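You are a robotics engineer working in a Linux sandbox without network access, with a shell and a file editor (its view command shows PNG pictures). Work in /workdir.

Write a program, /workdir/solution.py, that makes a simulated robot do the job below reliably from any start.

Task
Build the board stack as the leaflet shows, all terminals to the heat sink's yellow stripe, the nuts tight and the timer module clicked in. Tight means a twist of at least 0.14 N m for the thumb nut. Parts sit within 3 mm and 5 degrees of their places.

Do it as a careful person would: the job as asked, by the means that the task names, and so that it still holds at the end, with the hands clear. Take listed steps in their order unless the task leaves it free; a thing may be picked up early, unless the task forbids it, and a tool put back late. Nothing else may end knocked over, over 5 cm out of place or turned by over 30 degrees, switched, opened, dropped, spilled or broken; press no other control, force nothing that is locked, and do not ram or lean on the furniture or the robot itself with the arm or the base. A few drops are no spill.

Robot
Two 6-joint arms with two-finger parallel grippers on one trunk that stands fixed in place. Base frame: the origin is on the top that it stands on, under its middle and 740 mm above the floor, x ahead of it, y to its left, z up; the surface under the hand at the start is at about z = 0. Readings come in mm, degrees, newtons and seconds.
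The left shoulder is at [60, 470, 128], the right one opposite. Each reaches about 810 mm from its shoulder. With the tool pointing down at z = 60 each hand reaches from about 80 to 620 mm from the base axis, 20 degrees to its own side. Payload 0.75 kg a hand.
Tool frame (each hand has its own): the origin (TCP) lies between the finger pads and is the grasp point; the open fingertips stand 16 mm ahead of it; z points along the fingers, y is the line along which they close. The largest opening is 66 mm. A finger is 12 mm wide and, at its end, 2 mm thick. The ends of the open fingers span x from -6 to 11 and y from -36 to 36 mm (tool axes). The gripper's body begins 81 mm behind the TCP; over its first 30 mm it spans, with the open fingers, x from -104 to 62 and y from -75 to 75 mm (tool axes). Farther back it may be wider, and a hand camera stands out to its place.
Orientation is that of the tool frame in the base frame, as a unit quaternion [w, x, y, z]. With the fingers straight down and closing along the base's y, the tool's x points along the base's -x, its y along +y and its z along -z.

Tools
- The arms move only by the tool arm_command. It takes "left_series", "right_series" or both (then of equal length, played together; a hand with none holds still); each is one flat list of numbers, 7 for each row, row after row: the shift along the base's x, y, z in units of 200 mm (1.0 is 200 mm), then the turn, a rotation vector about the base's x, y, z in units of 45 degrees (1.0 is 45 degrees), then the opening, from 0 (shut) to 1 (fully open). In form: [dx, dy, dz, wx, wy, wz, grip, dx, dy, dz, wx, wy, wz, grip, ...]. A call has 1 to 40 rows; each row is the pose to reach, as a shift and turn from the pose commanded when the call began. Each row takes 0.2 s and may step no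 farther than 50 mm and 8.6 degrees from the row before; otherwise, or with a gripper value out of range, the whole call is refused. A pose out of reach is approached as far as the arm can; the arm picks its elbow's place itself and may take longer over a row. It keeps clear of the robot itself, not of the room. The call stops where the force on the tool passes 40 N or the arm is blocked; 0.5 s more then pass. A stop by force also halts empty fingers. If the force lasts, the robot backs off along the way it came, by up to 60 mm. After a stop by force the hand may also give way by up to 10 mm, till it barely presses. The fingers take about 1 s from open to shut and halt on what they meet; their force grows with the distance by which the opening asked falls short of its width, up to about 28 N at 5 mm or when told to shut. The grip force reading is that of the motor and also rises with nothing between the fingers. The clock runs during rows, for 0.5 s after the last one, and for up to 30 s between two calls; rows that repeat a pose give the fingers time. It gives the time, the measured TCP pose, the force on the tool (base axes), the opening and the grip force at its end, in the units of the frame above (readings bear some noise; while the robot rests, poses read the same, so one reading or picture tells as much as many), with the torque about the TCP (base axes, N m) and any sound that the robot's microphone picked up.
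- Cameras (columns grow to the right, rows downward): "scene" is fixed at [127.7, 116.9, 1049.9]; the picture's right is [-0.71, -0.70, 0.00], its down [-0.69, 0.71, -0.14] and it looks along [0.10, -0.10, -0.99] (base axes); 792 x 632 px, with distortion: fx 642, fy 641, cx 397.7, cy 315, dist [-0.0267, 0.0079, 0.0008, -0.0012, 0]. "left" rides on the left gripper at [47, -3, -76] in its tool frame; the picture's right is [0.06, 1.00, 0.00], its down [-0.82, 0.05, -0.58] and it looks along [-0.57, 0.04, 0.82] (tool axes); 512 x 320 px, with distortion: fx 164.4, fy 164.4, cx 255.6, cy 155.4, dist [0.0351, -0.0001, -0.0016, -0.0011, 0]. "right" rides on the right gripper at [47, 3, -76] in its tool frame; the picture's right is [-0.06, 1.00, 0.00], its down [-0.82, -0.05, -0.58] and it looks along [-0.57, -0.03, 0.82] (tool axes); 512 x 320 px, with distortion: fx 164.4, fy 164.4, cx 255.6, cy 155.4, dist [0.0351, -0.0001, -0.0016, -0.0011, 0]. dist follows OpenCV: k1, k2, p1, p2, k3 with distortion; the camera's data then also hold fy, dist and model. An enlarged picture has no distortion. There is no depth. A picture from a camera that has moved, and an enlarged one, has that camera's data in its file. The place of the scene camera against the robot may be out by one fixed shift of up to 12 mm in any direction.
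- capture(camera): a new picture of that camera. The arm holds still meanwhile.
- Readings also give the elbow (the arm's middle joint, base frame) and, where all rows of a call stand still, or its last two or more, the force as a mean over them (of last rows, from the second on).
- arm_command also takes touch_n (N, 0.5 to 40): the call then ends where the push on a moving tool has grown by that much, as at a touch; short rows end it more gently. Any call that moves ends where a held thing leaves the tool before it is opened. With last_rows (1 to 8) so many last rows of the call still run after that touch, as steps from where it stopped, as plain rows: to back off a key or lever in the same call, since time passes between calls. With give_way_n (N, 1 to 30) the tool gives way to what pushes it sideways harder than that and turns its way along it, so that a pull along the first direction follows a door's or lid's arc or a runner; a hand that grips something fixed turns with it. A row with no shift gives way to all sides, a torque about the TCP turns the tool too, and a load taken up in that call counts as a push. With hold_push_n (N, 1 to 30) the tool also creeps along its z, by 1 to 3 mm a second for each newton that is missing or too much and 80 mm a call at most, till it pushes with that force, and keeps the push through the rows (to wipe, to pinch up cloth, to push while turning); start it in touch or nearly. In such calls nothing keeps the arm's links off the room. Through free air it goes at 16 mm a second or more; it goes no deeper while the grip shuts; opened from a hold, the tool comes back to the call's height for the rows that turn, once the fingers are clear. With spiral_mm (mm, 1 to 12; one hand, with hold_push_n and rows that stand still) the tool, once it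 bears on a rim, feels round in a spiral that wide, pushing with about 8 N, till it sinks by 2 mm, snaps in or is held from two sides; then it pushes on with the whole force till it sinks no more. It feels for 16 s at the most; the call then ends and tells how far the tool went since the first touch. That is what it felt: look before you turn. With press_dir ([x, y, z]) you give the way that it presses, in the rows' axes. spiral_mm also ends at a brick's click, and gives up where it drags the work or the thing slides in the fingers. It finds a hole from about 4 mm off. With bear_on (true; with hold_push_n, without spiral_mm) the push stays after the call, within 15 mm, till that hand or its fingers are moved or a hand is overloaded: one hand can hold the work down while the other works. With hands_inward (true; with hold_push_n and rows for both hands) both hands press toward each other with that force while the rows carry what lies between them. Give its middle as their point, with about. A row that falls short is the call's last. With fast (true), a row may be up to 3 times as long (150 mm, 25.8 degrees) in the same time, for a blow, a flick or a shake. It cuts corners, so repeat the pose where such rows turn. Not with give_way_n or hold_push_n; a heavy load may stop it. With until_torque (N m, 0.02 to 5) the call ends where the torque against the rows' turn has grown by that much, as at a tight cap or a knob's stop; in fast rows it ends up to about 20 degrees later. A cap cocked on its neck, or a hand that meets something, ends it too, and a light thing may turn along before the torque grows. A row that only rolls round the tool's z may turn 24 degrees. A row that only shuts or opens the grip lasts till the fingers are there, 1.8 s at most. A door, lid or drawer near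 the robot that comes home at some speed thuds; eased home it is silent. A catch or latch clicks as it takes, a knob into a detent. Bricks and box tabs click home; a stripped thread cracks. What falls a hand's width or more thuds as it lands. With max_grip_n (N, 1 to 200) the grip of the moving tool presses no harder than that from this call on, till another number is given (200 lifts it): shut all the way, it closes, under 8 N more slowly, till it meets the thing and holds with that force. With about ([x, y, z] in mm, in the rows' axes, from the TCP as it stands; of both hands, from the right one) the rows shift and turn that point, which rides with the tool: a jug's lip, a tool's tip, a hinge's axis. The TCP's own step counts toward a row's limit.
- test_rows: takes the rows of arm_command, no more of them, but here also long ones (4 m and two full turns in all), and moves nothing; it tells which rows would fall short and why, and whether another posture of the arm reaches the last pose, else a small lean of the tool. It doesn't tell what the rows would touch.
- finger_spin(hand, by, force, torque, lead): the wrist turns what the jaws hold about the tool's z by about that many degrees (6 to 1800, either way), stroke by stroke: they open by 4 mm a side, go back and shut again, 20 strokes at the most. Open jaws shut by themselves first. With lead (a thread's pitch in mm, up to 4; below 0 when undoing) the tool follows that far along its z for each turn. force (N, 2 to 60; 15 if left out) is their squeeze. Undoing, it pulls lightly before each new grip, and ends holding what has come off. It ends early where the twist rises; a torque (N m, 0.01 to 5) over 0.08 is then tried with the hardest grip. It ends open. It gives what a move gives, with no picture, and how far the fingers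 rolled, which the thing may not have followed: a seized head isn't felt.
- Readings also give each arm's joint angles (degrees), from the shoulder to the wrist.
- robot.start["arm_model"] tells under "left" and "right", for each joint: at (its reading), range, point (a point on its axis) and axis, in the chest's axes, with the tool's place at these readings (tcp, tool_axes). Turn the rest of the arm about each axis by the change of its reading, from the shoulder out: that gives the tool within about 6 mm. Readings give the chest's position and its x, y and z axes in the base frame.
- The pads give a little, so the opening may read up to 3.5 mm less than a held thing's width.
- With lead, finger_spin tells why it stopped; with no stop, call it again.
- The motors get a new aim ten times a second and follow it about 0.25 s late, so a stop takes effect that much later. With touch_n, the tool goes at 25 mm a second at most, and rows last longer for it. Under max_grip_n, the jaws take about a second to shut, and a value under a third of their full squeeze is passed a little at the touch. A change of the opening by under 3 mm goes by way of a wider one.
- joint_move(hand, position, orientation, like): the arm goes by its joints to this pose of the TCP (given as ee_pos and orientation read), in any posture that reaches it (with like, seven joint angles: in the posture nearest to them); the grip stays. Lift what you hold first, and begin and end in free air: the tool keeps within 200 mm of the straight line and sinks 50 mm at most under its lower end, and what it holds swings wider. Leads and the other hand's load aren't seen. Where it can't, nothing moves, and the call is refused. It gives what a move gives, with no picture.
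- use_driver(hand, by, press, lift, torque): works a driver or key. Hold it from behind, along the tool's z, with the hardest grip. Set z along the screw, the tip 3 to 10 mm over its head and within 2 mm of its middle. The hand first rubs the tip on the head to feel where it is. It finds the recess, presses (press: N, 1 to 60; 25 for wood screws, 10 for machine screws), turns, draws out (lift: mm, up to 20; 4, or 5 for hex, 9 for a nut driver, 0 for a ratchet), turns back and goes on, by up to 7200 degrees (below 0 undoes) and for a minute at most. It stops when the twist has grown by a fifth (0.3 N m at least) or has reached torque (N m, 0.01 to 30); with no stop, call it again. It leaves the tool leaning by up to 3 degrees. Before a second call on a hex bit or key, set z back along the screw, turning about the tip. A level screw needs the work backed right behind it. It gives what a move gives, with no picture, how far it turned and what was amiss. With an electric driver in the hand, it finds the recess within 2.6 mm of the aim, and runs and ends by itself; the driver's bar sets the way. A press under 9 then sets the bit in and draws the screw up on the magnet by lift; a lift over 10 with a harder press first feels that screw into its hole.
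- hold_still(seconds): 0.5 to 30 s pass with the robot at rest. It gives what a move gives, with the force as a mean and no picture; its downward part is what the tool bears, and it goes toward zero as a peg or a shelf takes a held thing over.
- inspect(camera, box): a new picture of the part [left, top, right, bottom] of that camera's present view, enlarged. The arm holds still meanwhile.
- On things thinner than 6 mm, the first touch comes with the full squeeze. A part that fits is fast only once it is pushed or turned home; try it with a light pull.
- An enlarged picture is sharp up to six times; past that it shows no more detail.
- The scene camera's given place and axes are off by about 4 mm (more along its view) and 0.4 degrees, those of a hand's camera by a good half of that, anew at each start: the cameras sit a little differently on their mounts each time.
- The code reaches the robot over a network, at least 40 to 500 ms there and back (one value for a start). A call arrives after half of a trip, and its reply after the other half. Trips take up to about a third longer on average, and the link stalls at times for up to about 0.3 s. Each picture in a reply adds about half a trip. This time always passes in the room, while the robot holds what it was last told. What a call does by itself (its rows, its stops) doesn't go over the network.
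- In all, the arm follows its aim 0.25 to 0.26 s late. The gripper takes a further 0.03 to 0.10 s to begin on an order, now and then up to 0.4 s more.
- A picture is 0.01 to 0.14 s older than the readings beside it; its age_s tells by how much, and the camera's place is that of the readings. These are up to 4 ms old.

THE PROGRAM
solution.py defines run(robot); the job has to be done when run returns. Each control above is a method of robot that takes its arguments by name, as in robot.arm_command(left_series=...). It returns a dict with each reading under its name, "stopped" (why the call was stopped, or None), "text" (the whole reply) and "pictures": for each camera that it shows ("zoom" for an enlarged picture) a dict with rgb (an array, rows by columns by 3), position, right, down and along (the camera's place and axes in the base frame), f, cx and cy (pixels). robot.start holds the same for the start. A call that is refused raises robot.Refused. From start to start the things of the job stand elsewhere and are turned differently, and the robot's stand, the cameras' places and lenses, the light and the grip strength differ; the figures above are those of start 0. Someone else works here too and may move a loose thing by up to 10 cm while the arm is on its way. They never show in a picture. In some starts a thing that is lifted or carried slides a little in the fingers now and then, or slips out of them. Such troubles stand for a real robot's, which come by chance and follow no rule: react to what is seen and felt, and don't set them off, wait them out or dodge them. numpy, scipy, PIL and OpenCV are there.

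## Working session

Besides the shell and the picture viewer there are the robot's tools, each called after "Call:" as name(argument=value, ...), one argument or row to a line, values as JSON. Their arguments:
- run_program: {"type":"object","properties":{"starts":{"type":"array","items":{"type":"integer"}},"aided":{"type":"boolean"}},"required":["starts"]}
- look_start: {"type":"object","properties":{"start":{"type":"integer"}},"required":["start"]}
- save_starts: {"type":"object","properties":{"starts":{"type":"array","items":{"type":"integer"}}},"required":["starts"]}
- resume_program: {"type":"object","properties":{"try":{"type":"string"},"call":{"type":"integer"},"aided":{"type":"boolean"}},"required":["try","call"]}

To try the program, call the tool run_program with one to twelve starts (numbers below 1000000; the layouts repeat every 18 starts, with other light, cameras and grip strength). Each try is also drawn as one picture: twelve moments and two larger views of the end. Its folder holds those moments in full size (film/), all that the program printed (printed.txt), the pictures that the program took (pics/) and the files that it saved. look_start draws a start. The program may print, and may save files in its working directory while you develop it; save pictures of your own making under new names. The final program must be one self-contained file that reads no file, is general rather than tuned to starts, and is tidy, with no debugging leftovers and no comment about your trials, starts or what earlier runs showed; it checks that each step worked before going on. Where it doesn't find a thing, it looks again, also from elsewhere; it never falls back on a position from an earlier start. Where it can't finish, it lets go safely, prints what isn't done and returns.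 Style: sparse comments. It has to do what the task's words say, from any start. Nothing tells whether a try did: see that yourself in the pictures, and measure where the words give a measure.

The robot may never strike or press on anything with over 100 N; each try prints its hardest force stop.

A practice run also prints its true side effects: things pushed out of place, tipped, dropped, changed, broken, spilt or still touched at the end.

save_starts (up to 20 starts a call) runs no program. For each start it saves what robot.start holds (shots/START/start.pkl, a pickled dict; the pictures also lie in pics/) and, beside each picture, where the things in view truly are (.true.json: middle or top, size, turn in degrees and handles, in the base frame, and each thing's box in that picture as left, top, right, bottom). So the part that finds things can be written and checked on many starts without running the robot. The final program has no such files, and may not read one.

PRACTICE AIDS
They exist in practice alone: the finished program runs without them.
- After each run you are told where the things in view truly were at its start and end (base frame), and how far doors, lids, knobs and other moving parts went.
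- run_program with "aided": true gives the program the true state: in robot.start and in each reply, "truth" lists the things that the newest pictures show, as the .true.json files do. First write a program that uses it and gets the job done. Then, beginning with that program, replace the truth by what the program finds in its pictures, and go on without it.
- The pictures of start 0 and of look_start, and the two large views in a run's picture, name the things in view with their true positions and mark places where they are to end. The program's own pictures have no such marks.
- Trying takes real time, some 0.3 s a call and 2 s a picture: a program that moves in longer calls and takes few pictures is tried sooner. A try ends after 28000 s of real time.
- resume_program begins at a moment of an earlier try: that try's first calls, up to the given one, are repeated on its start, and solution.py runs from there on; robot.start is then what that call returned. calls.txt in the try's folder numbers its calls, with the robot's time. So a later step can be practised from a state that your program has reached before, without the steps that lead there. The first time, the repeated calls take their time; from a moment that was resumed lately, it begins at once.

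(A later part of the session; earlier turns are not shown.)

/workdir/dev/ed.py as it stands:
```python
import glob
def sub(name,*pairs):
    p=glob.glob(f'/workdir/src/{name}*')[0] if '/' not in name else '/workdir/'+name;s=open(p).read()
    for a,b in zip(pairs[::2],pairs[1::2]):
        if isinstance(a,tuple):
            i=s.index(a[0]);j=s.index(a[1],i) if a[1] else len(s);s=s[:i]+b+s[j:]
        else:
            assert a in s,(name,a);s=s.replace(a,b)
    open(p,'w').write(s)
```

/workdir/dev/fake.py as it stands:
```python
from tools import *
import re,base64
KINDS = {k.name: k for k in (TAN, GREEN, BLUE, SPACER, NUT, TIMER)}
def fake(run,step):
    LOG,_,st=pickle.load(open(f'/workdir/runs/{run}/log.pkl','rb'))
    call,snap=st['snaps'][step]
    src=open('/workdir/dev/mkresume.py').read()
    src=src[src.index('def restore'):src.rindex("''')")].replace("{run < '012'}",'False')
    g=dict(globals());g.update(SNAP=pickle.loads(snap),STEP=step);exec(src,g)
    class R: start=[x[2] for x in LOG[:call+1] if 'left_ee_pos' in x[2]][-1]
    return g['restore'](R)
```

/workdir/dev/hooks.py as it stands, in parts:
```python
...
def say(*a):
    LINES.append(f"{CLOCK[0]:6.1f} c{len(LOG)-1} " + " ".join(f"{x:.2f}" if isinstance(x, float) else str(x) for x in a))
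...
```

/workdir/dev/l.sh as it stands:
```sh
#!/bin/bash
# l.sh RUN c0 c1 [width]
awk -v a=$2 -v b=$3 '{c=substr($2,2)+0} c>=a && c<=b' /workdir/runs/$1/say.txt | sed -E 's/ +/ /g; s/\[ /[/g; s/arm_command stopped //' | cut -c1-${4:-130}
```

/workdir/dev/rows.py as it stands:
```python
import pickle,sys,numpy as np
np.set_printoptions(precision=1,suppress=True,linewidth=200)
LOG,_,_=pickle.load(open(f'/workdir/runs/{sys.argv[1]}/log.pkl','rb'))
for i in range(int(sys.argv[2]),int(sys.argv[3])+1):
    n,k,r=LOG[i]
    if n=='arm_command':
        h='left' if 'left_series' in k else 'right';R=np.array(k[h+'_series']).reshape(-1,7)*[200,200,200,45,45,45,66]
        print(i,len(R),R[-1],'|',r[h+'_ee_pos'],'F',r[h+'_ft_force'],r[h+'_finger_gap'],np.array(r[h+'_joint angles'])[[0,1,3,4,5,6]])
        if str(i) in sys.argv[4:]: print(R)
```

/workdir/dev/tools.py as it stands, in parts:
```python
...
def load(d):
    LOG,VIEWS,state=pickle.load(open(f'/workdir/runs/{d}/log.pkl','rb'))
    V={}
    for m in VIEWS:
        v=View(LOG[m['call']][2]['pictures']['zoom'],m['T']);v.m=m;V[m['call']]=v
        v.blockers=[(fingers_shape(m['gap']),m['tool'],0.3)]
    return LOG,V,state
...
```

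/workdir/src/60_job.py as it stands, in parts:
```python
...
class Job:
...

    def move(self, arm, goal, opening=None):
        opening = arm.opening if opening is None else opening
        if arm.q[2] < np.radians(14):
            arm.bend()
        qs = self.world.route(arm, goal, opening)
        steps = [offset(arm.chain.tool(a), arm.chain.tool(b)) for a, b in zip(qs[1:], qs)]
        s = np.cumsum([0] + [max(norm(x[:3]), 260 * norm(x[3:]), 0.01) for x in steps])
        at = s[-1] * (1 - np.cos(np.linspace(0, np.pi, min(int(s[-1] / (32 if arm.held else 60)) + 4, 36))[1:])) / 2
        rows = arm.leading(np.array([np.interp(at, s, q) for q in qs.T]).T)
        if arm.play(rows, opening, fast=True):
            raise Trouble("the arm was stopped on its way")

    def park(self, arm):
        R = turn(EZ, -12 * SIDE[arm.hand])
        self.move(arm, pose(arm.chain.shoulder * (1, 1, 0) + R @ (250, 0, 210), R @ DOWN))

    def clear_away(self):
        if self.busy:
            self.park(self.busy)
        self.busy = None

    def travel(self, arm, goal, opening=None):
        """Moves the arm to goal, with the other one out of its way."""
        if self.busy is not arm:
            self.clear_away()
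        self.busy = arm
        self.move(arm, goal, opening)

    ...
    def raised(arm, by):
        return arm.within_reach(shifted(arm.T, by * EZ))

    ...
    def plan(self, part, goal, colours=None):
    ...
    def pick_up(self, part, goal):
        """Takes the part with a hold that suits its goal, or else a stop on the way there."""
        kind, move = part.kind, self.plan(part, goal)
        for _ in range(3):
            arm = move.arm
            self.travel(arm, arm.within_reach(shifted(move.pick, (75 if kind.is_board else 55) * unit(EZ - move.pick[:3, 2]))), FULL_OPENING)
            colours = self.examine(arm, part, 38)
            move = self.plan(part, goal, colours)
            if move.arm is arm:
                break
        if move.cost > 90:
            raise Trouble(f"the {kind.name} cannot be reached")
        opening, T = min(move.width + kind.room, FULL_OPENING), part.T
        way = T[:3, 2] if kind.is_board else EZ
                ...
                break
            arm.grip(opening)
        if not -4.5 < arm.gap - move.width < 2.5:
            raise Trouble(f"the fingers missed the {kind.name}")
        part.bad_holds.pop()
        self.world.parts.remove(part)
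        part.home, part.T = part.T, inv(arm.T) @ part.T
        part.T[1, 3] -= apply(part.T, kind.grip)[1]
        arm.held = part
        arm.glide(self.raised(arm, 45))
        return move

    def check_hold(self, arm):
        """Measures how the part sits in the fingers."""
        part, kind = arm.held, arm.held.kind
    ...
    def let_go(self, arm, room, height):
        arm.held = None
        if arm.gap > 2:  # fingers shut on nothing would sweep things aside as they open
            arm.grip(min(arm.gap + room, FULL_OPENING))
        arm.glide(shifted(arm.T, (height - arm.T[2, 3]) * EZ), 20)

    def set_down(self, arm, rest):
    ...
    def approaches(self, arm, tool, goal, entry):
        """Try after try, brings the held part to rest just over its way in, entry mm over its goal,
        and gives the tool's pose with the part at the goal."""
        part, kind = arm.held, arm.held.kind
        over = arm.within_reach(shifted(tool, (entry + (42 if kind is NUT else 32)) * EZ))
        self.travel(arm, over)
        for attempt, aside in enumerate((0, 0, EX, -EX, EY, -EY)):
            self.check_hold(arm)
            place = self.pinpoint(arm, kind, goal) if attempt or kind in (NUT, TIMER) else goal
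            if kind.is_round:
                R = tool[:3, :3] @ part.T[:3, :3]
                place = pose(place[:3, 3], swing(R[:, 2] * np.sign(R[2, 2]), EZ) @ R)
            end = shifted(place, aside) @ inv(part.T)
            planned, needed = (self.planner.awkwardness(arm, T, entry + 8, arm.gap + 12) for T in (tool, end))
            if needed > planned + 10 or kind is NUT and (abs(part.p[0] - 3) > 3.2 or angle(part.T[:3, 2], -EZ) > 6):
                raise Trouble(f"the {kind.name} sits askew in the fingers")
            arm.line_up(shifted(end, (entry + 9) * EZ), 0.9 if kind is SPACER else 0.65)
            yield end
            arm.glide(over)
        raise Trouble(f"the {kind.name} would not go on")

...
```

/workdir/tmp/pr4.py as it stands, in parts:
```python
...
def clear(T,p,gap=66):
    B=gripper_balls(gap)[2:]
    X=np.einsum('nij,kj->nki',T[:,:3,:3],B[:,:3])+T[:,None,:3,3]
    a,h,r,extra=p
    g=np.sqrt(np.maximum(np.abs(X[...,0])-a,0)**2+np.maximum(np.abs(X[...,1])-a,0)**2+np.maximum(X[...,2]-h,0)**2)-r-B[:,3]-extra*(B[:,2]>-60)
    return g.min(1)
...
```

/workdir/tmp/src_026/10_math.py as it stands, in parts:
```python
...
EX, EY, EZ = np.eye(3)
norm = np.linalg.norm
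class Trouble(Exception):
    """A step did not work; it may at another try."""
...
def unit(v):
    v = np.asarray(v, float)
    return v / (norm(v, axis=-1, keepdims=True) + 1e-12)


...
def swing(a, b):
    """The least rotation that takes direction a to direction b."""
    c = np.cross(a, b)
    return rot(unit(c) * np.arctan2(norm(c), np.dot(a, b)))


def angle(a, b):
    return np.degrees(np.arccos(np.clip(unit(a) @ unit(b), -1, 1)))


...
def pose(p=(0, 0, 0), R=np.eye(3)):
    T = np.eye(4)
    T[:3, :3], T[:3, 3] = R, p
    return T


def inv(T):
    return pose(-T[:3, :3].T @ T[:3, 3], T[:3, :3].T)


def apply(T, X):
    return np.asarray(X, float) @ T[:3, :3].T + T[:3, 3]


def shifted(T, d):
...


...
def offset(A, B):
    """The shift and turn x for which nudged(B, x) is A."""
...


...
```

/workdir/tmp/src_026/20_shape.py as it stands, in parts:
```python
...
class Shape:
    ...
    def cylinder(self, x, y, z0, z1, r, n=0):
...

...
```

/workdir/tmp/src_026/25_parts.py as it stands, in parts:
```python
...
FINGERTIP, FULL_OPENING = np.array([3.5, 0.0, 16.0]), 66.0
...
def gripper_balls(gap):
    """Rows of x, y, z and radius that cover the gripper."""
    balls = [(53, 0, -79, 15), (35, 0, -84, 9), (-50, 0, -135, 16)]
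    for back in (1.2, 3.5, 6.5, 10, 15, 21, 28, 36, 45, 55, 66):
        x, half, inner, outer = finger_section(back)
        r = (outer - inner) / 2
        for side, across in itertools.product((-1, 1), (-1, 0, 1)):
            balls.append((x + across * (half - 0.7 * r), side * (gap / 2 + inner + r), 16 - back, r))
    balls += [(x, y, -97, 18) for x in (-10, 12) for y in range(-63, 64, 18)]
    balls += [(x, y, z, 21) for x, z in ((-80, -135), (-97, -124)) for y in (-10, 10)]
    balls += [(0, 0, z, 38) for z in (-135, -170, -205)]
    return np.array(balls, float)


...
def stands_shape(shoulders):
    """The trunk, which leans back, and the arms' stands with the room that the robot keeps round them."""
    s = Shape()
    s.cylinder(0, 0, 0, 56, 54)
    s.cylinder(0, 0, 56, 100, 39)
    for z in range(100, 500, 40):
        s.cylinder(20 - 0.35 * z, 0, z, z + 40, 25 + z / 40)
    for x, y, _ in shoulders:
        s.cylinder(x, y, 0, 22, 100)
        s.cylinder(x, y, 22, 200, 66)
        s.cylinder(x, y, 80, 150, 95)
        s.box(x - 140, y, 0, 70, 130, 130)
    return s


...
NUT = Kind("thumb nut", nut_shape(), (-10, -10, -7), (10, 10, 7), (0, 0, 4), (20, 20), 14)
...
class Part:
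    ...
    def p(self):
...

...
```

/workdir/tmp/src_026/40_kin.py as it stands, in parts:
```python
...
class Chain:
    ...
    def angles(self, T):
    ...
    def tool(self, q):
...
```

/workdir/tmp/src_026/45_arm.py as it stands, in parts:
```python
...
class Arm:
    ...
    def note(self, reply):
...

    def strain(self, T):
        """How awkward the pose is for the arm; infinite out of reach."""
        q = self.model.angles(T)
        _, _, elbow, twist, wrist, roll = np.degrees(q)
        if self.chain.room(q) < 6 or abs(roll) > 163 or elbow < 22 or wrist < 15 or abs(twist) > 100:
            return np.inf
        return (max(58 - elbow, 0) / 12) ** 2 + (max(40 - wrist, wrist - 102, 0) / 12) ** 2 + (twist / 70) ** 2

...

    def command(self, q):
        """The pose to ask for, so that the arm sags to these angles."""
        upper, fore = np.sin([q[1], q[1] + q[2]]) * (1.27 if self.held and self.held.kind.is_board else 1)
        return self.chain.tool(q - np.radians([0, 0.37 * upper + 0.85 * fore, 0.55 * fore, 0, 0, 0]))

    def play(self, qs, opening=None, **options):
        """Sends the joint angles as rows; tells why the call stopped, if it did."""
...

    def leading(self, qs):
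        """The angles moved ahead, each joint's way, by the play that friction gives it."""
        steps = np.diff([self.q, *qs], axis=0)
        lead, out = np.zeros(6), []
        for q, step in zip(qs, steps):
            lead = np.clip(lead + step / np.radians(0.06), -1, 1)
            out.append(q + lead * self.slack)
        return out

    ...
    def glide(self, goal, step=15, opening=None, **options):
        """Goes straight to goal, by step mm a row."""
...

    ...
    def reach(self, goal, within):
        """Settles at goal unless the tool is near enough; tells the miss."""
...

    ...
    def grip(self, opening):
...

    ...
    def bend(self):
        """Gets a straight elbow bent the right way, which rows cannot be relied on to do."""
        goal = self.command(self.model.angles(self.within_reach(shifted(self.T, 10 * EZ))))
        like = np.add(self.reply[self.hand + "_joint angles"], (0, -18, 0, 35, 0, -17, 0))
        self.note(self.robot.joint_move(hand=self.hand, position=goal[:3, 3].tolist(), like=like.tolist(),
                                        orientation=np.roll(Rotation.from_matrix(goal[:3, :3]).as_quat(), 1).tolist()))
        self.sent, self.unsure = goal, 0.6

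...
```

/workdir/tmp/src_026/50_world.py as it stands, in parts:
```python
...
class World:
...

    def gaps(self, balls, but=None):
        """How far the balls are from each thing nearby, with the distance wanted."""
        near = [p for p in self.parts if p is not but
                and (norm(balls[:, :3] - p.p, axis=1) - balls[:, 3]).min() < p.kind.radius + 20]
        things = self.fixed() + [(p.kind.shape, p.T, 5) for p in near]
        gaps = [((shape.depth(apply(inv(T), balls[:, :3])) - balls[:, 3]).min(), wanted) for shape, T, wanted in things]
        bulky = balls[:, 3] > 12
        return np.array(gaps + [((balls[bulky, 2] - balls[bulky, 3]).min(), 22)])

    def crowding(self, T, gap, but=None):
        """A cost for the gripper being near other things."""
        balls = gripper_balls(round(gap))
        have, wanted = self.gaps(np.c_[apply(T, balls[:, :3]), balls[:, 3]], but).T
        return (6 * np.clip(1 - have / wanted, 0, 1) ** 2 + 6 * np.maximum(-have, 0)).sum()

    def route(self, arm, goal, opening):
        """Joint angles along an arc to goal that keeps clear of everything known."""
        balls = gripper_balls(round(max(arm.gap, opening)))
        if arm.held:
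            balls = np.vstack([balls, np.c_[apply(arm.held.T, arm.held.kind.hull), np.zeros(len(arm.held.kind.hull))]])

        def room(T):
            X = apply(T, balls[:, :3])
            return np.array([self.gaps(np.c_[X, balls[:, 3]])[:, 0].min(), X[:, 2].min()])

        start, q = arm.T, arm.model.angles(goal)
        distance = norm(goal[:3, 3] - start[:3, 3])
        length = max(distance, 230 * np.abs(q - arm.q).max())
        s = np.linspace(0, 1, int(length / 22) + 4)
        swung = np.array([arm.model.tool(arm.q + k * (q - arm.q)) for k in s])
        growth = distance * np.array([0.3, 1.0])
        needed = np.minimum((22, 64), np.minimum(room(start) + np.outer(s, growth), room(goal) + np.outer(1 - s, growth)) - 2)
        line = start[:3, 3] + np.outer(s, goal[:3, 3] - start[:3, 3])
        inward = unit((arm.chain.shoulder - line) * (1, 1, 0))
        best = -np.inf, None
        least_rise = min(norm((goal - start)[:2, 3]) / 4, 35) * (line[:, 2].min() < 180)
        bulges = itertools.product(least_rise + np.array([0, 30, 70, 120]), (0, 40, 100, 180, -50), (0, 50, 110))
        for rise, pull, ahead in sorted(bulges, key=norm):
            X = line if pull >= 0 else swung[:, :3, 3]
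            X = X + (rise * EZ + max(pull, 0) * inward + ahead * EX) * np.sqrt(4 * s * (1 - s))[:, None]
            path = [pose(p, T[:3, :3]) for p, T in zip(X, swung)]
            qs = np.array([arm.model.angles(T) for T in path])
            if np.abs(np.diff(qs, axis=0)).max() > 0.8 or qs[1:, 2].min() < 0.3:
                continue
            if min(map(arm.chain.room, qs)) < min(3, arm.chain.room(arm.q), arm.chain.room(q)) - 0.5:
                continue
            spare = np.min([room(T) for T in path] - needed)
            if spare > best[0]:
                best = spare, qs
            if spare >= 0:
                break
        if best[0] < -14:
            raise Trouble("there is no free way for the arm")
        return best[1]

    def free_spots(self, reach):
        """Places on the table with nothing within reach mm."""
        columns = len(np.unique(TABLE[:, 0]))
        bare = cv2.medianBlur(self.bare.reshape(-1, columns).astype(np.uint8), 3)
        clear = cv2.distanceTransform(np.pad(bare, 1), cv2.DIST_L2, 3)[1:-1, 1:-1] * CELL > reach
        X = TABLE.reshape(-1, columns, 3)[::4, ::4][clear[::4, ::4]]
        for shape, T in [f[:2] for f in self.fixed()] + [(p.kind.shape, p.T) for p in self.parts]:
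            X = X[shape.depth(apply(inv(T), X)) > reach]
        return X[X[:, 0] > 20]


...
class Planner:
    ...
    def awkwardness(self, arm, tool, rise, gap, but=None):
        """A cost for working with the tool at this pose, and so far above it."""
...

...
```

```bash
cd /workdir; python3 - <<'E'
import sys; sys.path.insert(0,'dev')
from ed import sub
sub('25',
'''    """The trunk, which leans back, and the arms' stands with the room that the robot keeps round them."""''','''    """The trunk, which leans back, and the arms' stands."""''',
"        s.cylinder(x, y, 80, 150, 95)\n","",
'''    """Rows of x, y, z and radius that cover the gripper."""''','''    """Rows of x, y, z and radius that cover the gripper; the first two are its camera."""''')
sub('45',
('    def strain(self, T):','    def command(self, q):'),
'''    def zone_gap(self, X):
        """How far the points lie outside the zone round this arm's stand, which the robot keeps clear."""
        core = np.abs(X - self.chain.shoulder * (1, 1, 0)) - (21, 21, 52)
        return norm(np.maximum(core, 0), axis=-1) - 93

    def zone_room(self, T):
        if self.zone_gap(T[:3, 3]) > 200:
            return 99
        balls = gripper_balls(FULL_OPENING)[2:]
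        return (self.zone_gap(apply(self.chain.tool(self.model.angles(T)), balls[:, :3])) - balls[:, 3]).min()

    def strain(self, T):
        """How awkward the pose is for the arm; infinite out of reach."""
        q = self.model.angles(T)
        _, _, elbow, twist, wrist, roll = np.degrees(q)
        if self.chain.room(q) < 6 or abs(roll) > 163 or elbow < 22 or wrist < 15 or abs(twist) > 100:
            return np.inf
        excess = np.array([(58 - elbow) / 12, (40 - wrist) / 12, (wrist - 102) / 12, abs(twist) / 70,
                           (18 - self.zone_room(T)) / 4.5])
        return np.square(np.maximum(excess, 0)).sum()

    def within_reach(self, T):
        """T, drawn towards the shoulder where the arm would be stretched, or away where it would be cramped."""
        inward = unit((self.chain.shoulder - T[:3, 3]) * (1, 1, 0))
        for _ in range(60):
            _, _, elbow, _, wrist, _ = np.degrees(self.model.angles(T))
            if elbow < 32:
                T = shifted(T, 4 * inward)
            elif self.zone_room(T) < 10:
                T = shifted(T, -4 * inward)
            elif wrist > 120:
                T = shifted(T, -4 * inward - 2 * EZ)
            else:
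                break
        return T

''',
('    def leading(self, qs):','        """The angles moved'),
'''    def arrive(self, goal):
        """After a stop, the next move through free air tells roughly what pose is commanded."""
        if self.unsure > 1:
            off = self.q - self.model.angles(goal)
            self.sent = self.chain.tool(self.chain.angles(self.sent) + off - np.clip(off, -self.FRICTION / 2, self.FRICTION / 2))
            self.unsure = 1

    def leading(self, qs):
''',
('        goal = self.command(self.model.angles(self.within_reach(shifted(self.T, 10 * EZ))))','        self.note(self.robot.joint_move'),
'''        change = np.array([0, -32, 50, 0, -18, 0])
        goal, like = self.command(self.q + np.radians(change)), self.reply[self.hand + "_joint angles"] + np.insert(change, 2, 0)
''')
sub('50',
('    def crowding(self, T, gap, but=None):','        start, q = arm.T'),
'''    def crowding(self, T, gap, but=None):
        """A cost for the gripper being near other things."""
        have, wanted = self.gaps(T, gripper_balls(round(gap)), but).T
        return (6 * np.clip(1 - have / wanted, 0, 1) ** 2 + 6 * np.maximum(-have, 0)).sum()

    def hover(self, arm, T):
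        """The nearest pose at or over T that is in reach and has room for the open fingers."""
        for rise in range(0, 120, 10):
            over = arm.within_reach(shifted(T, rise * EZ))
            if self.gaps(over, gripper_balls(FULL_OPENING))[:, 0].min() > 12:
                return over
        return arm.within_reach(T)

    def route(self, arm, goal):
        """Joint angles along an arc to goal that keeps clear of everything known, and the room at each."""
        balls = gripper_balls(round(arm.gap))
        if arm.held:
            balls = np.vstack([balls, np.c_[apply(arm.held.T, arm.held.kind.hull), np.zeros(len(arm.held.kind.hull))]])

        def room(T):
            X = apply(T, balls[:, :3])
            return np.array([self.gaps(T, balls)[:, 0].min(), X[:, 2].min(), min(arm.zone_room(T), arm.zone_gap(X[2:]).min())])

''',
"    def gaps(self, balls, but=None):\n        \"\"\"How far the balls are from each thing nearby, with the distance wanted.\"\"\"\n",
"    def gaps(self, tool, balls, but=None):\n        \"\"\"How far the tool's balls are from each thing nearby, with the distance wanted.\"\"\"\n        balls = np.c_[apply(tool, balls[:, :3]), balls[:, 3]]\n",
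"distance * np.array([0.3, 1.0])","distance * np.array([0.3, 1.0, 0.3])",
"np.minimum((22, 64),","np.minimum((22, 64, 30),",
"        best = -np.inf, None\n        least","        best = -np.inf, None, None\n        least",
"(0, 40, 100, 180, -50)","(0, 40, 100, 180, -30, -70)",
"max(pull, 0) * inward","(pull if pull >= 0 else pull + 30) * inward",
('            spare = np.min([room(T)','    def free_spots'),
'''            rooms = np.array([room(T) for T in path])
            spare = (rooms - needed).min()
            if spare > best[0]:
                best = spare, qs, rooms[:, 0]
            if spare >= 0:
                break
        if best[0] < -14:
            raise Trouble("there is no free way for the arm")
        return best[1:]

''')
sub('60',
('    def move(self, arm, goal, opening=None):','    def park('),
'''    def move(self, arm, goal, opening=None):
        """Goes to goal round all known things, slowly where they are near, and sets the fingers' opening."""
        opening = arm.opening if opening is None else opening
        for _ in range(3):
            if arm.q[2] < np.radians(14):
                arm.bend()
        if opening < arm.opening - 3:
            arm.grip(opening)
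        qs, rooms = self.world.route(arm, goal)
        steps = [offset(arm.chain.tool(a), arm.chain.tool(b)) for a, b in zip(qs[1:], qs)]
        paces = np.clip(2.5 * np.minimum(rooms[1:], rooms[:-1]), 12, 32 if arm.held else 60)
        s = np.cumsum([0] + [max(norm(x[:3]), 260 * norm(x[3:]), 0.01) / pace for x, pace in zip(steps, paces)])
        at = s[-1] * (1 - np.cos(np.linspace(0, np.pi, min(int(s[-1]) + 4, 36))[1:])) / 2
        if arm.play(arm.leading(np.array([np.interp(at, s, q) for q in qs.T]).T), fast=True):
            raise Trouble("the arm was stopped on its way")
        arm.arrive(goal)
        if opening > arm.opening:
            arm.grip(opening)

''',
"self.travel(arm, arm.within_reach(shifted(move.pick, (75 if kind.is_board else 55) * unit(EZ - move.pick[:3, 2]))), FULL_OPENING)",
"back = (75 if kind.is_board else 55) * unit(EZ - move.pick[:3, 2])\n            self.travel(arm, self.world.hover(arm, shifted(move.pick, back)), FULL_OPENING)",
"        arm.held = part\n        arm.glide(self.raised(arm, 45))\n",
'''        arm.held = part
        overlap = 8 - arm.zone_gap(apply(part.home, kind.hull)).min()
        if overlap > 0:
            arm.glide(shifted(arm.T, 1.3 * overlap * unit((arm.T[:3, 3] - arm.chain.shoulder) * (1, 1, 0)) + 5 * EZ), 8)
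        arm.glide(self.raised(arm, 45))
''',
"        arm.glide(shifted(arm.T, (height - arm.T[2, 3]) * EZ), 20)\n",
"        clear = arm.within_reach(shifted(arm.T, (height - arm.T[2, 3]) * EZ))\n        if not arm.glide(clear, 20):\n            arm.arrive(clear)\n        if arm.T[2, 3] < height - 9:\n            arm.glide(clear)\n",
('            planned, needed = (self.planner','                raise Trouble(f"the {kind.name} sits askew'),
'''            planned, needed = (self.planner.awkwardness(arm, T, entry + 8, arm.gap + 12) for T in (tool, end))
            if kind is NUT:
                askew = needed == np.inf or abs(part.p[0] - 3) > 3.2 or angle(part.T[:3, 2], -EZ) > 6
            else:
                askew = needed > planned + 10 and angle(end[:3, 2], tool[:3, 2]) > 5
            if askew:
''')
E
cat > tmp/t2.py <<'E'
import sys,time; sys.path.insert(0,'/workdir/dev')
from fake import *
S=list(steps())
job=fake('026_start28',13);kind,at=S[13];goal=job.world.sink@pose(at)
part=[p for p in job.world.parts if p.kind is kind and p.p[0]<200][0]
m=job.plan(part,goal);arm=m.arm
q=arm.model.angles(m.put);q[5]=arm.chain.limits[5,0]+np.radians(25);tool=arm.model.tool(q)
print(np.degrees(q),arm.strain(tool),job.planner.awkwardness(arm,tool,15,31),job.planner.awkwardness(arm,shifted(tool,(-1.5,0,0)),15,31),job.planner.awkwardness(arm,shifted(tool,(-1.5,0,-1)),15,31))
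for run,step in (('026_start23',9),('026_start22',1),('026_start22',7),('026_start31',5)):
    job=fake(run,step)
    kind,at=S[step]; goal=job.world.sink@pose(at)
    for part in [p for p in job.world.parts if p.kind is kind][:8]:
        t=time.time()
        m=job.plan(part,goal);arm=m.arm
        h=job.world.hover(arm,shifted(m.pick,55*unit(EZ-m.pick[:3,2])));qs,rooms=job.world.route(arm,h)
        print(run,step,kind.name,part.p.round(),m.arm.hand,round(m.cost,1),m.stopover,int(angle(m.pick[:3,2],-EZ)),'zone',round(arm.zone_room(m.pick)),'hover',(h-m.pick)[:3,3].round(),rooms.min().round(),min(arm.zone_room(arm.model.tool(q)) for q in qs),round(time.time()-t,1))
E
python3 tmp/t2.py
```

```text
[  49.76   43.13   54.77    3.24   82.81 -149.95] 0.07474288913398745 8.865181164907849 8.80254610074239 8.9412510144764
026_start23 9 spacer [ 148. -362.   12.] right 4.0 False 9 zone 13 hover [ 2.  4. 55.] 18.0 18.63691464918286 0.2
026_start22 1 spacer [292. -46.  14.] left 0.8 False 10 zone 99 hover [-1.  5. 55.] 14.0 99 0.2
026_start22 1 spacer [136.  72.  14.] left 0.1 False 0 zone 99 hover [ 0.  0. 75.] 12.0 99 0.0
026_start22 1 spacer [97. 11. 14.] left 1.8 False 10 zone 99 hover [ 4. -2. 55.] 24.0 99 0.2
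026_start22 1 spacer [ 76. -65.  14.] left 1.1 False 0 zone 99 hover [ 0.  0. 55.] 20.0 99 0.1
026_start22 1 spacer [ 136. -189.   14.] right 1.3 False 10 zone 127 hover [ 0. -5. 55.] 96.0 127.34573148658664 0.2
026_start22 1 spacer [  56. -120.   14.] right 1.1 False 10 zone 99 hover [ 1. -5. 55.] 36.0 99 0.2
026_start22 1 spacer [ 197. -363.   14.] right 1.1 False 10 zone 18 hover [-3. -3. 55.] 15.0 31.7487585219153 0.1
026_start22 7 spacer [293. -47.  14.] left 0.8 False 10 zone 99 hover [-2.  4. 65.] 17.0 99 0.2
026_start22 7 spacer [135.  74.  14.] left 0.1 False 0 zone 99 hover [ 0.  0. 65.] 16.0 99 0.1
026_start22 7 spacer [ 207. -418.   14.] right 2.7 False 10 zone 29 hover [ 5.  1. 55.] 16.0 36.03965563539247 0.2
026_start31 5 green board [ 52. 328.   9.] left 42.5 False 10 zone -9 hover [ 1. -9. 55.] 32.0 11.094891997927272 0.1
```

```bash
cd /workdir; cat > tmp/t2.py <<'E'
import sys,time; sys.path.insert(0,'/workdir/dev')
from fake import *
S=list(steps())
job=fake('026_start28',13);kind,at=S[13];goal=job.world.sink@pose(at)
LOG,V,st=load('026_start28');PT=V[396].m['held'][1]
part=[p for p in job.world.parts if p.kind is kind and p.p[0]<200][0]
m=job.plan(part,goal);arm=m.arm
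q=arm.model.angles(m.put);q[5]=arm.chain.limits[5,0]+np.radians(25);tool=arm.model.tool(q)
R=tool[:3,:3]@PT[:3,:3];place=pose(goal[:3,3]+(-1.16,-.45,0),swing(R[:,2],EZ)@R);end=place@inv(PT)
for T in (tool,end):
    print(T[:3,3],np.degrees(arm.model.angles(T)),arm.strain(T),job.planner.awkwardness(arm,T,15.4,30.8),job.world.gaps(T,gripper_balls(31))[:,0])
E
python3 tmp/t2.py; dev/l.sh 026_start21 273 274;  dev/l.sh 026_start21 304 305
```

```text
[378.62 -76.47 108.6 ] [  49.76   43.13   54.77    3.24   82.81 -149.95] 0.07474288913398745 8.869924830198219 [ 10.19  -0.44 148.81 276.03 299.01 172.78]
[377.38 -74.09 107.72] [  50.06   43.83   53.75    3.21   83.67 -149.66] 0.1275012509396421 23.07605698363015 [ 12.68  -2.8  149.54 274.5  299.84 171.49]
 423.3 c273 held [3.72 -0.12 17.43] tilt 8.13 z 134.36 0.74/72 0.99/96 0.97/95 0.64/59 0.98/96 
 423.3 c274 pinpoint [0.3 0.45 -0. 0. 0. 0. ]
 423.3 c274 TROUBLE Trouble('the thumb nut sits askew in the fingers') 
 471.6 c304 held [5.59 -0.18 15.88] tilt 8.58 z 135.40 0.90/78 1.00/88 0.99/88 0.99/87 1.00/89 
 471.6 c305 pinpoint [0.13 0.8 -0. 0. 0. 0. ]
 471.6 c305 TROUBLE Trouble('the thumb nut sits askew in the fingers') 
```

```bash
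cd /workdir; dev/l.sh 026_start21 246 332 170 | grep -E "plan|examined|held|grip 0|glide" | cut -c1-150 | sed -E 's/( [01]\.[0-9]+\/[0-9]+)+//'
```

```text
 383.6 c247 held [3.23 2.82 18.15] tilt 0.17 z 131.54 0.41
 388.4 c249 glide [0. -0.4 6.2 -0.5 -0.2 0. ] F [1.3, -0.5, 12.1] gap 48.10
 391.6 c250 STOPPED in row 5 (left hand): it sank and bears again, or is held from two sides; the commanded pose is now the measured one
 393.8 c252 glide [-1.3 1.2 -9.2 0.9 0.2 -0.2] F [-0.1, 0.3, -3.2] gap 60.00
 395.1 c255 plan thumb nut [333. -161. 9.] right 4.60 leans 0 0 [216. 54. 109.]
 400.1 c258 examined [332.9 -161.3 7.2] yaw -0.0 tilt 0.1 TRUTH thumb nut [345.0, -164.0, 7.0] yaw -106.0 tilt 0
 400.1 c258 plan thumb nut [333. -161. 7.] right 4.42 leans 0 0 [216. 54. 109.]
 404.2 c261 examined [333. -161.1 7.6] yaw -0.0 tilt 0.1 TRUTH thumb nut [345.0, -164.0, 7.0] yaw -106.0 tilt 0
 406.1 c262 glide [-0.6 0.1 1.6 0.3 -0.2 -0.2] F [1.3, 1.3, 1.3] gap 34.00
 409.9 c264 grip 0.00 -> 19.20 30.10
 411.4 c265 glide [-0.2 0. -3. -0.1 0.1 -0.2] F [-0.2, -0.9, -3.5] gap 19.20
 416.7 c267 held [2.38 0.08 16.73] tilt 0.46 z 141.98
 421.5 c270 glide [-0.1 1.2 3. 0.3 -0. 0.3] F [3.5, 10.9, 6.1] gap 19.10
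 421.5 c271 held [3.05 0.05 16.59] tilt 0.69 z 100.67
 423.3 c272 glide [0.1 1.4 -6. -0.8 0.4 -0.3] F [0.2, -0.7, -3.2] gap 19.20
 423.3 c273 held [3.72 -0.12 17.43] tilt 8.13 z 134.36 
 426.8 c276 glide [0.3 -0.4 0.8 0.3 -0. 0. ] F [-3.1, -11.7, -4.3] gap 19.20
 430.9 c278 held [3.81 -0.13 17.34] tilt 8.86 z 38.34
 435.3 c280 glide [-0.3 -0.4 0.8 -0.1 0.1 -0.3] F [2.4, -0.1, 6.2] gap 19.20
 438.3 c282 glide [0.3 -0.5 -1.8 -0.3 0.3 -0.4] F [-0.2, -0.3, -3.9] gap 33.50
 451.2 c288 plan thumb nut [223. -150. 9.] right 4.14 leans 0 0 [216. 54. 109.]
 453.4 c290 examined [222.1 -150.1 7.2] yaw -0.0 tilt 0.1 TRUTH thumb nut [234.0, -153.0, 7.0] yaw 92.0 tilt 0
 453.4 c290 plan thumb nut [222. -150. 7.] right 4.13 leans 0 0 [216. 54. 109.]
 457.7 c293 examined [222.1 -149.8 7. ] yaw -0.0 tilt 0.1 TRUTH thumb nut [234.0, -153.0, 7.0] yaw 92.0 tilt 0
 459.5 c294 glide [-0.2 0. 0.3 -0. 0.2 0.1] F [0.9, 0.9, 3.1] gap 33.90
 460.5 c295 grip 0.00 -> 18.50 30.00
 462.1 c296 glide [0.2 0.2 -1.3 -0.1 0.2 -0.2] F [-0.9, -0.1, -4.2] gap 18.50
 465.1 c298 held [3.64 0.04 15.95] tilt 0.31 z 141.48
 469.9 c301 glide [-0.1 -0.2 3.9 0.1 -0.1 0.2] F [2.9, 9.9, 6.8] gap 18.50
 469.9 c302 held [3.63 0.04 15.93] tilt 0.21 z 101.36
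 471.6 c303 glide [-1. 0.7 -6.8 -0.7 0.4 -0.2] F [-0.7, -0.9, -3.7] gap 18.60
 471.6 c304 held [5.59 -0.18 15.88] tilt 8.58 z 135.40 
 475.0 c307 glide [-0.1 -0.3 0.2 0.2 -0.1 -0.2] F [-3.1, -10.3, -3.3] gap 18.60
 478.3 c309 held [5.46 -0.18 16.08] tilt 8.10 z 37.30
 482.6 c311 glide [0.2 0.3 1.1 0. 0.2 0.2] F [1.5, 1.0, 8.8] gap 18.60
 485.2 c313 glide [-0.6 -1.4 -3.6 -0.5 0.2 -0.6] F [-0.3, -0.3, -4.1] gap 32.70
 497.6 c319 plan thumb nut [120. -124. 9.] right 4.14 leans 0 0 [216. 54. 109.]
 499.8 c321 examined [119.2 -125.3 7.1] yaw -0.0 tilt 0.1 TRUTH thumb nut [131.0, -128.0, 7.0] yaw -123.0 tilt 0
 499.8 c321 plan thumb nut [119. -125. 7.] right 4.22 leans 0 0 [216. 54. 109.]
 504.5 c324 examined [119.1 -125.4 6.8] yaw 0.0 tilt 0.1 TRUTH thumb nut [131.0, -128.0, 7.0] yaw -123.0 tilt 0
 506.3 c325 glide [0.1 0.2 -0.3 -0.1 -0.1 0.1] F [0.4, 0.8, 3.6] gap 33.60
 507.5 c326 grip 0.00 -> 18.20 29.90
 509.1 c327 glide [0.6 0.4 -1.4 -0.3 -0.1 -0.2] F [0.5, -0.1, -4.5] gap 18.20
 511.8 c329 held [4.05 0.04 14.97] tilt 0.34 z 143.36
 516.4 c332 glide [-1.1 0.4 2.9 0.4 -0. 0.2] F [0.1, 0.7, 1.3] gap 18.20
```

```bash
cd /workdir; cat > dev/nuts.py <<'E'
import sys,glob,re,pickle,numpy as np
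for d in sorted(glob.glob(f'/workdir/runs/{sys.argv[1]}*')):
    L=open(d+'/say.txt').read().split('\n');LOG,_,_=pickle.load(open(d+'/log.pkl','rb'));out=[];nut=False
    for l in L:
        if ' STEP ' in l:
            nut='nut' in l
            if nut: out.append('|')
        if not nut: continue
        if ' held ' in l:
            z=float(l.split(' z ')[1].split()[0]);c=int(l.split()[1][1:])
            if 90<z<110:
                t=[t['centre'][2] for t in LOG[c][2].get('truth',[]) if t['name']=='thumb nut' and t['centre'][2]>96]
                out.append(f"{101-z:.1f}({101-t[0]:.0f})" if t else f"{101-z:.1f}")
        if ' roll ' in l: out.append('R')
        if 'TROUBLE Tr' in l or 'TROUBLE Sl' in l: out.append('!')
    print(d.split('start')[1],*out)
E
python3 dev/nuts.py 026
```

```text
17 | 0.8(1) R 1.8(2) | 0.9(1) R 2.0(2) | 0.7(1) R 2.0(2) | 1.2(1) R 2.0(2)
21 | 0.3(1) ! -0.4(0) ! 0.6(1) R 1.5(2) | 0.8(1) R 1.2(2) | 1.0(1) R 1.6(2) | 1.0(1) R 2.2(2)
22 | 1.2(1) R 2.3(2) | 0.9(1) R 1.5(2) | 1.3(1) R 2.0(2) | 1.0(1) R 2.0(2)
23
25 | 1.4(1) R 1.9(2) | 0.4(0) R 1.8(2) | 0.8(1) R 2.1(2) | 0.8(1) R 1.9(2)
27 | 1.2(1) R 1.9(2) | 1.0(1) R 2.1(2) | 1.3(1) R 2.0(2) | 0.1(0) 0.9(1) R 2.1(2)
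28 | 0.7(1) R 2.1(2) | 1.0(1) R 1.9(2) | ! ! ! ! !
30 | 0.1(0) 1.0(1) R 1.6(2) | 0.9(1) R 1.5(2) | 0.8(1) R 2.2(2) | 1.2(1) R 2.0(2)
31 | 1.5(1) R 2.1(2) | 1.2(1) R 2.0(2) | 1.3(1) R 2.3(2) | 1.5(1) R 2.6(2)
33 | 1.3(1) R 2.0(2) | 1.2(1) R 2.0(2) | 1.2(1) R 2.3(2) | 0.6(1) R 1.3(2)
34 | 1.7(1) R 2.2(2) | 0.4(0) R 2.0(1) | -0.0(0) 0.4(0) R 1.7(1) | 1.0(1) R 1.9(2)
35
```

```bash
cd /workdir; grep -l -E "Slip\(|left the tool" runs/*/say.txt 2>/dev/null; for f in $(grep -l -E "Slip\(|left the tool" runs/*/say.txt); do echo == $f; grep -B4 -A1 -E "TROUBLE Slip" $f | cut -c1-170 | head -24; done; python3 dev/rows.py 026_start35 39 39
```

```text
runs/011_start0/say.txt
runs/017_start1/say.txt
runs/019_start0/say.txt
runs/019_start2/say.txt
runs/019_start3/say.txt
runs/019_start5/say.txt
runs/019_start6/say.txt
runs/019_start8/say.txt
runs/019_start9/say.txt
runs/022_start0/say.txt
runs/022_start4/say.txt
runs/022_start6/say.txt
runs/022_start9/say.txt
runs/023_start3/say.txt
runs/025_start18/say.txt
runs/025_start25/say.txt
runs/025_start33/say.txt
runs/025_start35/say.txt
runs/026_start35/say.txt
== runs/011_start0/say.txt
== runs/017_start1/say.txt
== runs/019_start0/say.txt
 101.1 c63   grip 22.20 -> 22.60 0.00
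 102.8 c64   glide [-0.7  1.4 -4.2  0.3  0.3  0.3] F [-0.4, 1.6, -3.3] gap 22.60
 104.5 c66   move left [382. 147. 144.] [ 0.47  1.18 -3.68  0.38  0.11  0.1 ]
 106.2 c68   move left [382. 147. 164.] [-1.09 -0.27 -4.58  0.63  0.33  0.05]
 106.2 c69 TROUBLE Slip('the spacer is not in its place') 0.94/73 0.91/71 0.92/72
 108.0 c70   move left [380. 148. 200.] [-0.55  0.03 -5.69  0.39  0.24 -0.01]
--
 349.7 c217   grip 22.60 -> 22.80 0.00
 351.4 c218   glide [ 0.5  0.1 -6.2  0.6  0.6  0.3] F [-0.5, 0.3, -3.7] gap 22.60
 353.2 c220   move left [383. 148. 144.] [-0.07 -0.11  0.92 -0.25 -0.51 -0.04]
 354.9 c222   move left [383. 148. 164.] [-0.16 -0.04 -4.03 -0.03  0.29  0.06]
 354.9 c223 TROUBLE Slip('the spacer is not in its place') 0.91/73 0.92/71 0.85/67
 356.7 c224   move left [382. 148. 200.] [-0.04 -0.27 -4.94  0.32  0.3   0.02]
== runs/019_start2/say.txt
 183.8 c107   grip 22.90 -> 22.40 0.10
 185.6 c108   glide [-0.8  0.8 -7.  -0.4  0.4  0.2] F [0.6, -0.1, -3.6] gap 22.40
 187.7 c110   move right [379. -71. 144.] [ 0.44  0.14 -1.77  0.14  0.12  0.14]
 189.6 c112   move right [379. -71. 164.] [-1.8   1.84 -2.34  0.34  0.27  0.06]
 189.6 c113 TROUBLE Slip('the spacer is not in its place') 0.91/70 0.88/67 0.91/69
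 191.6 c114   move right [378. -70. 200.] [-0.97 -0.31 -0.37  0.31 -0.13  0.1 ]
== runs/019_start3/say.txt
  94.0 c67   grip 23.00 -> 22.90 0.10
  95.6 c68   glide [-0.4 -0.7 -4.7  0.6  0.3 -0.1] F [0.0, -0.3, -3.2] gap 22.90
  97.1 c70   move left [223.  42. 144.] [ 0.07 -0.97 -4.42  0.39  0.47  0.22]
  98.6 c72   move left [223.  42. 164.] [ 0.44 -0.6  -3.73  0.49  0.28 -0.08]
  98.6 c73 TROUBLE Slip('the spacer is not in its place') 0.90/69 0.91/70 0.83/65
 100.0 c74   move left [223.  42. 200.] [-0.07 -1.26 -3.8   0.06  0.18 -0.12]
== runs/019_start5/say.txt
 113.5 c63   grip 23.30 -> 23.30 0.10
 115.4 c64   glide [ 1.3 -0.6 -3.3  0.4 -0.1  0.1] F [-0.8, 1.0, -3.1] gap 23.30
 117.6 c66   move left [328.  98. 144.] [ 0.79 -1.3  -3.01  0.39  0.18  0.2 ]
 119.9 c68   move left [328.  98. 164.] [ 0.46 -0.7  -2.3   0.32  0.09 -0.04]
 119.9 c69 TROUBLE Slip('the spacer is not in its place') 0.94/73 0.97/75 0.91/71
 122.1 c70   move left [328.  98. 200.] [ 0.45  0.08 -1.21  0.21  0.08  0.07]
== runs/019_start6/say.txt
 119.5 c70   grip 23.10 -> 23.10 0.20
 121.4 c71   glide [-0.5  0.4 -5.7  0.5  0.6  0.4] F [-0.2, -0.3, -2.6] gap 23.10
 123.6 c73   move left [382. 142. 144.] [ 0.39  0.81 -5.68  0.82  0.4   0.05]
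 125.7 c75   move left [382. 142. 164.] [ 0.82  0.27 -5.69  0.45  0.64  0.14]
 125.7 c76 TROUBLE Slip('the spacer is not in its place') 0.87/68 0.87/67 0.87/67
 127.8 c77   move left [382. 142. 200.] [ 0.54  0.5  -4.83  0.29  0.36  0.35]
--
 223.6 c130   grip 22.40 -> 21.60 0.00
 225.5 c131   glide [  0.    2.  -12.4   1.1   0.9   0.1] F [0.3, 0.0, -3.3] gap 22.40
 227.6 c133   move left [382. 143. 144.] [ 0.53  1.18 -7.68  0.58  0.2   0.04]
 229.8 c135   move left [382. 143. 164.] [  0.2    1.27 -10.96   1.15   0.98   0.3 ]
 229.8 c136 TROUBLE Slip('the spacer is not in its place') 0.95/72 0.92/71 0.93/71
 231.9 c137   move left [381. 144. 200.] [ -0.05   2.08 -10.4    0.91   0.86   0.24]
== runs/019_start8/say.txt
 235.4 c125   grip 23.40 -> 23.30 0.00
 237.4 c126   glide [ 1.8  0.2 -9.2 -1.1  0.4 -0.1] F [0.4, 0.6, -3.8] gap 23.30
 239.8 c128   move right [330.   2. 144.] [-0.04  0.76 -9.43 -0.94  0.41 -0.14]
 242.1 c130   move right [330.   2. 164.] [ 0.29  0.77 -6.14 -0.78  0.26 -0.2 ]
 242.1 c131 TROUBLE Slip('the spacer is not in its place') 0.92/72 0.92/71 0.91/70
 244.5 c132   move right [328.  -1. 200.] [ 1.17 -1.06 -2.38 -0.1  -0.01 -0.35]
== runs/019_start9/say.txt
 117.7 c81   grip 23.40 -> 23.20 0.00
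 119.3 c82   glide [ 0.9  0.4 -7.8  0.7  0.4 -0. ] F [0.0, -0.4, -3.1] gap 23.20
 121.2 c84   move left [381.  59. 144.] [ 0.03 -1.3  -6.37  0.49  0.44 -0.2 ]
 122.7 c86   move left [381.  59. 164.] [ 1.03 -1.4  -7.78  0.4   0.55  0.28]
 122.7 c87 TROUBLE Slip('the spacer is not in its place') 0.88/68 0.87/67 0.86/66
 124.1 c88   move left [381.  58. 200.] [ 1.61  0.77  0.33 -0.03 -0.22  0.46]
== runs/022_start0/say.txt
== runs/022_start4/say.txt
 219.2 c143   glide [-1.4 -1.2 -2.6  0.1  0.2  0.1] F [-1.7, -0.5, -5.0] gap 49.50
 222.9 c144 STOPPED arm_command stopped in row 15 (left hand): the held thing left the tool; the commanded pose is now the measured one
 224.6 c145   grip 66.00 -> 65.80 0.10
 225.8 c146   glide [ 0.3  2.8 -4.6  1.5 -0.  -0.3] F [0.5, -0.8, -3.0] gap 65.80
 225.8 c146 TROUBLE Slip('the green board slipped out of the fingers') 
 227.3 c147   move left [ 61. 212. 200.] [ 0.14  4.07 -3.13  1.44  0.03 -0.39]
== runs/022_start6/say.txt
== runs/022_start9/say.txt
== runs/023_start3/say.txt
 262.9 c154   glide [-2.2  0.1  0.4 -0.8  0.3 -0.2] F [0.2, 0.1, -4.4] gap 49.70
 265.2 c155 STOPPED arm_command stopped in row 8 (left hand): the held thing left the tool; the commanded pose is now the measured one
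 266.8 c156   grip 66.00 -> 65.50 0.00
 267.8 c157   glide [-1.8  3.2 -0.6 -0.3 -0.1 -0.6] F [0.8, 0.1, -2.6] gap 65.50
 267.8 c157 TROUBLE Slip('the green board slipped out of the fingers') 
 269.2 c158   move left [ 88. 210. 200.] [-2.59  3.61 -0.76 -0.31 -0.05 -0.89]
== runs/025_start18/say.txt
 477.9 c287   glide [-0.7  1.7 -9.5  1.1  0.7  0.1] F [-0.5, 0.4, -3.7] gap 18.90
 480.4 c288 STOPPED arm_command stopped in row 10 (left hand): the held thing left the tool; the commanded pose is now the measured one
 482.6 c289   grip 66.00 -> 65.50 0.10
 483.7 c290   glide [ 0.6 -0.9 -7.4  0.8  0.4 -0.1] F [0.4, -0.5, -3.7] gap 65.50
 483.7 c290 TROUBLE Slip('the thumb nut slipped out of the fingers') 
 485.1 c291   move left [251. 104. 200.] [ 0.72 -1.48 -8.25  0.55  0.42 -0.32]
== runs/025_start25/say.txt
1027.3 c463   glide [-2.2  3.2 -0.7  0.2  0.  -1.2] F [-0.2, -1.5, -2.9] gap 66.10
1029.5 c465   move right [233. -30. 144.] [-4.59  3.43  2.26  0.53  0.08 -1.28]
1032.4 c467   move right [233. -30. 174.] [-2.44  2.87 -0.49 -0.07  0.02 -1.31]
1036.3 c469   move right [233. -30. 174.] [-4.11  3.21 -3.89 -0.   -0.09 -1.05]
1036.3 c470 TROUBLE Slip('the thumb nut is not in its place') 0.25/26 0.31/32 0.38/40 0.28/29
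1038.5 c471   move right [230. -28. 200.] [-3.04  2.85  3.13  0.56 -0.26 -1.42]
== runs/025_start33/say.txt
 817.4 c431   roll [325.74 -26.9  115.59] Tz 0.05 gap 18.60 TRUTH thumb nut [331.0, -21.0, 101.0] yaw 28.0 tilt 1
 820.5 c432 STOPPED arm_command stopped in row 13 (right hand): the held thing left the tool; the commanded pose is now the measured one
 822.2 c433   grip 66.00 -> 65.90 0.10
 823.4 c434   glide [-0.6 -0.4 -0.8 -0.2  0.2 -0.6] F [-1.2, -2.2, -2.4] gap 65.90
 823.4 c434 TROUBLE Slip('the thumb nut slipped out of the fingers') 
 824.9 c435   move right [332. -40. 200.] [-1.11 -0.33  0.65 -0.23  0.06 -0.63]
== runs/025_start35/say.txt
 676.7 c347   glide [-0.8  1.4 -7.5  0.6  0.2  0.2] F [0.0, -0.2, -3.5] gap 18.30
 680.2 c348 STOPPED arm_command stopped in row 14 (left hand): the held thing left the tool; the commanded pose is now the measured one
 682.9 c349   grip 66.00 -> 66.10 0.00
 684.1 c350   glide [-0.6 -0.1 -0.3  0.   0.1 -0.2] F [0.2, 0.7, -0.3] gap 66.10
 684.1 c350 TROUBLE Slip('the thumb nut slipped out of the fingers') 
 685.7 c351   move left [226.  23. 200.] [ -1.82   0.42 -12.41   0.94   0.42  -0.49]
== runs/026_start35/say.txt
  57.5 c36   glide [-0.4 -0.7 -0.4  0.1 -0.1 -0.2] F [1.3, -0.7, 2.2] gap 66.20
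  59.3 c37   grip 0.00 -> 51.20 32.90
  61.1 c38   glide [-0.7 -2.1 -4.   0.2  0.4 -0.5] F [-0.1, 0.4, -3.9] gap 51.20
  64.3 c39 STOPPED arm_command stopped in row 12 (left hand): the held thing left the tool; the commanded pose is now the measured one
  64.3 c39 TROUBLE Slip('the tan board slipped out of the fingers') 
  67.4 c41   glide [-1.9  3.9 -1.2  0.6  0.2 -0.3] F [-0.1, 0.0, -3.8] gap 0.00
39 13 [-119.1 -308.6   59.     0.3   -2.6   67.7    0. ] | [372.4, 33.3, 151.8] F [5.9, -6.3, 1.1] 0.0 [ 50.6  30.   62.4  10.6  77.7 131.1]
```

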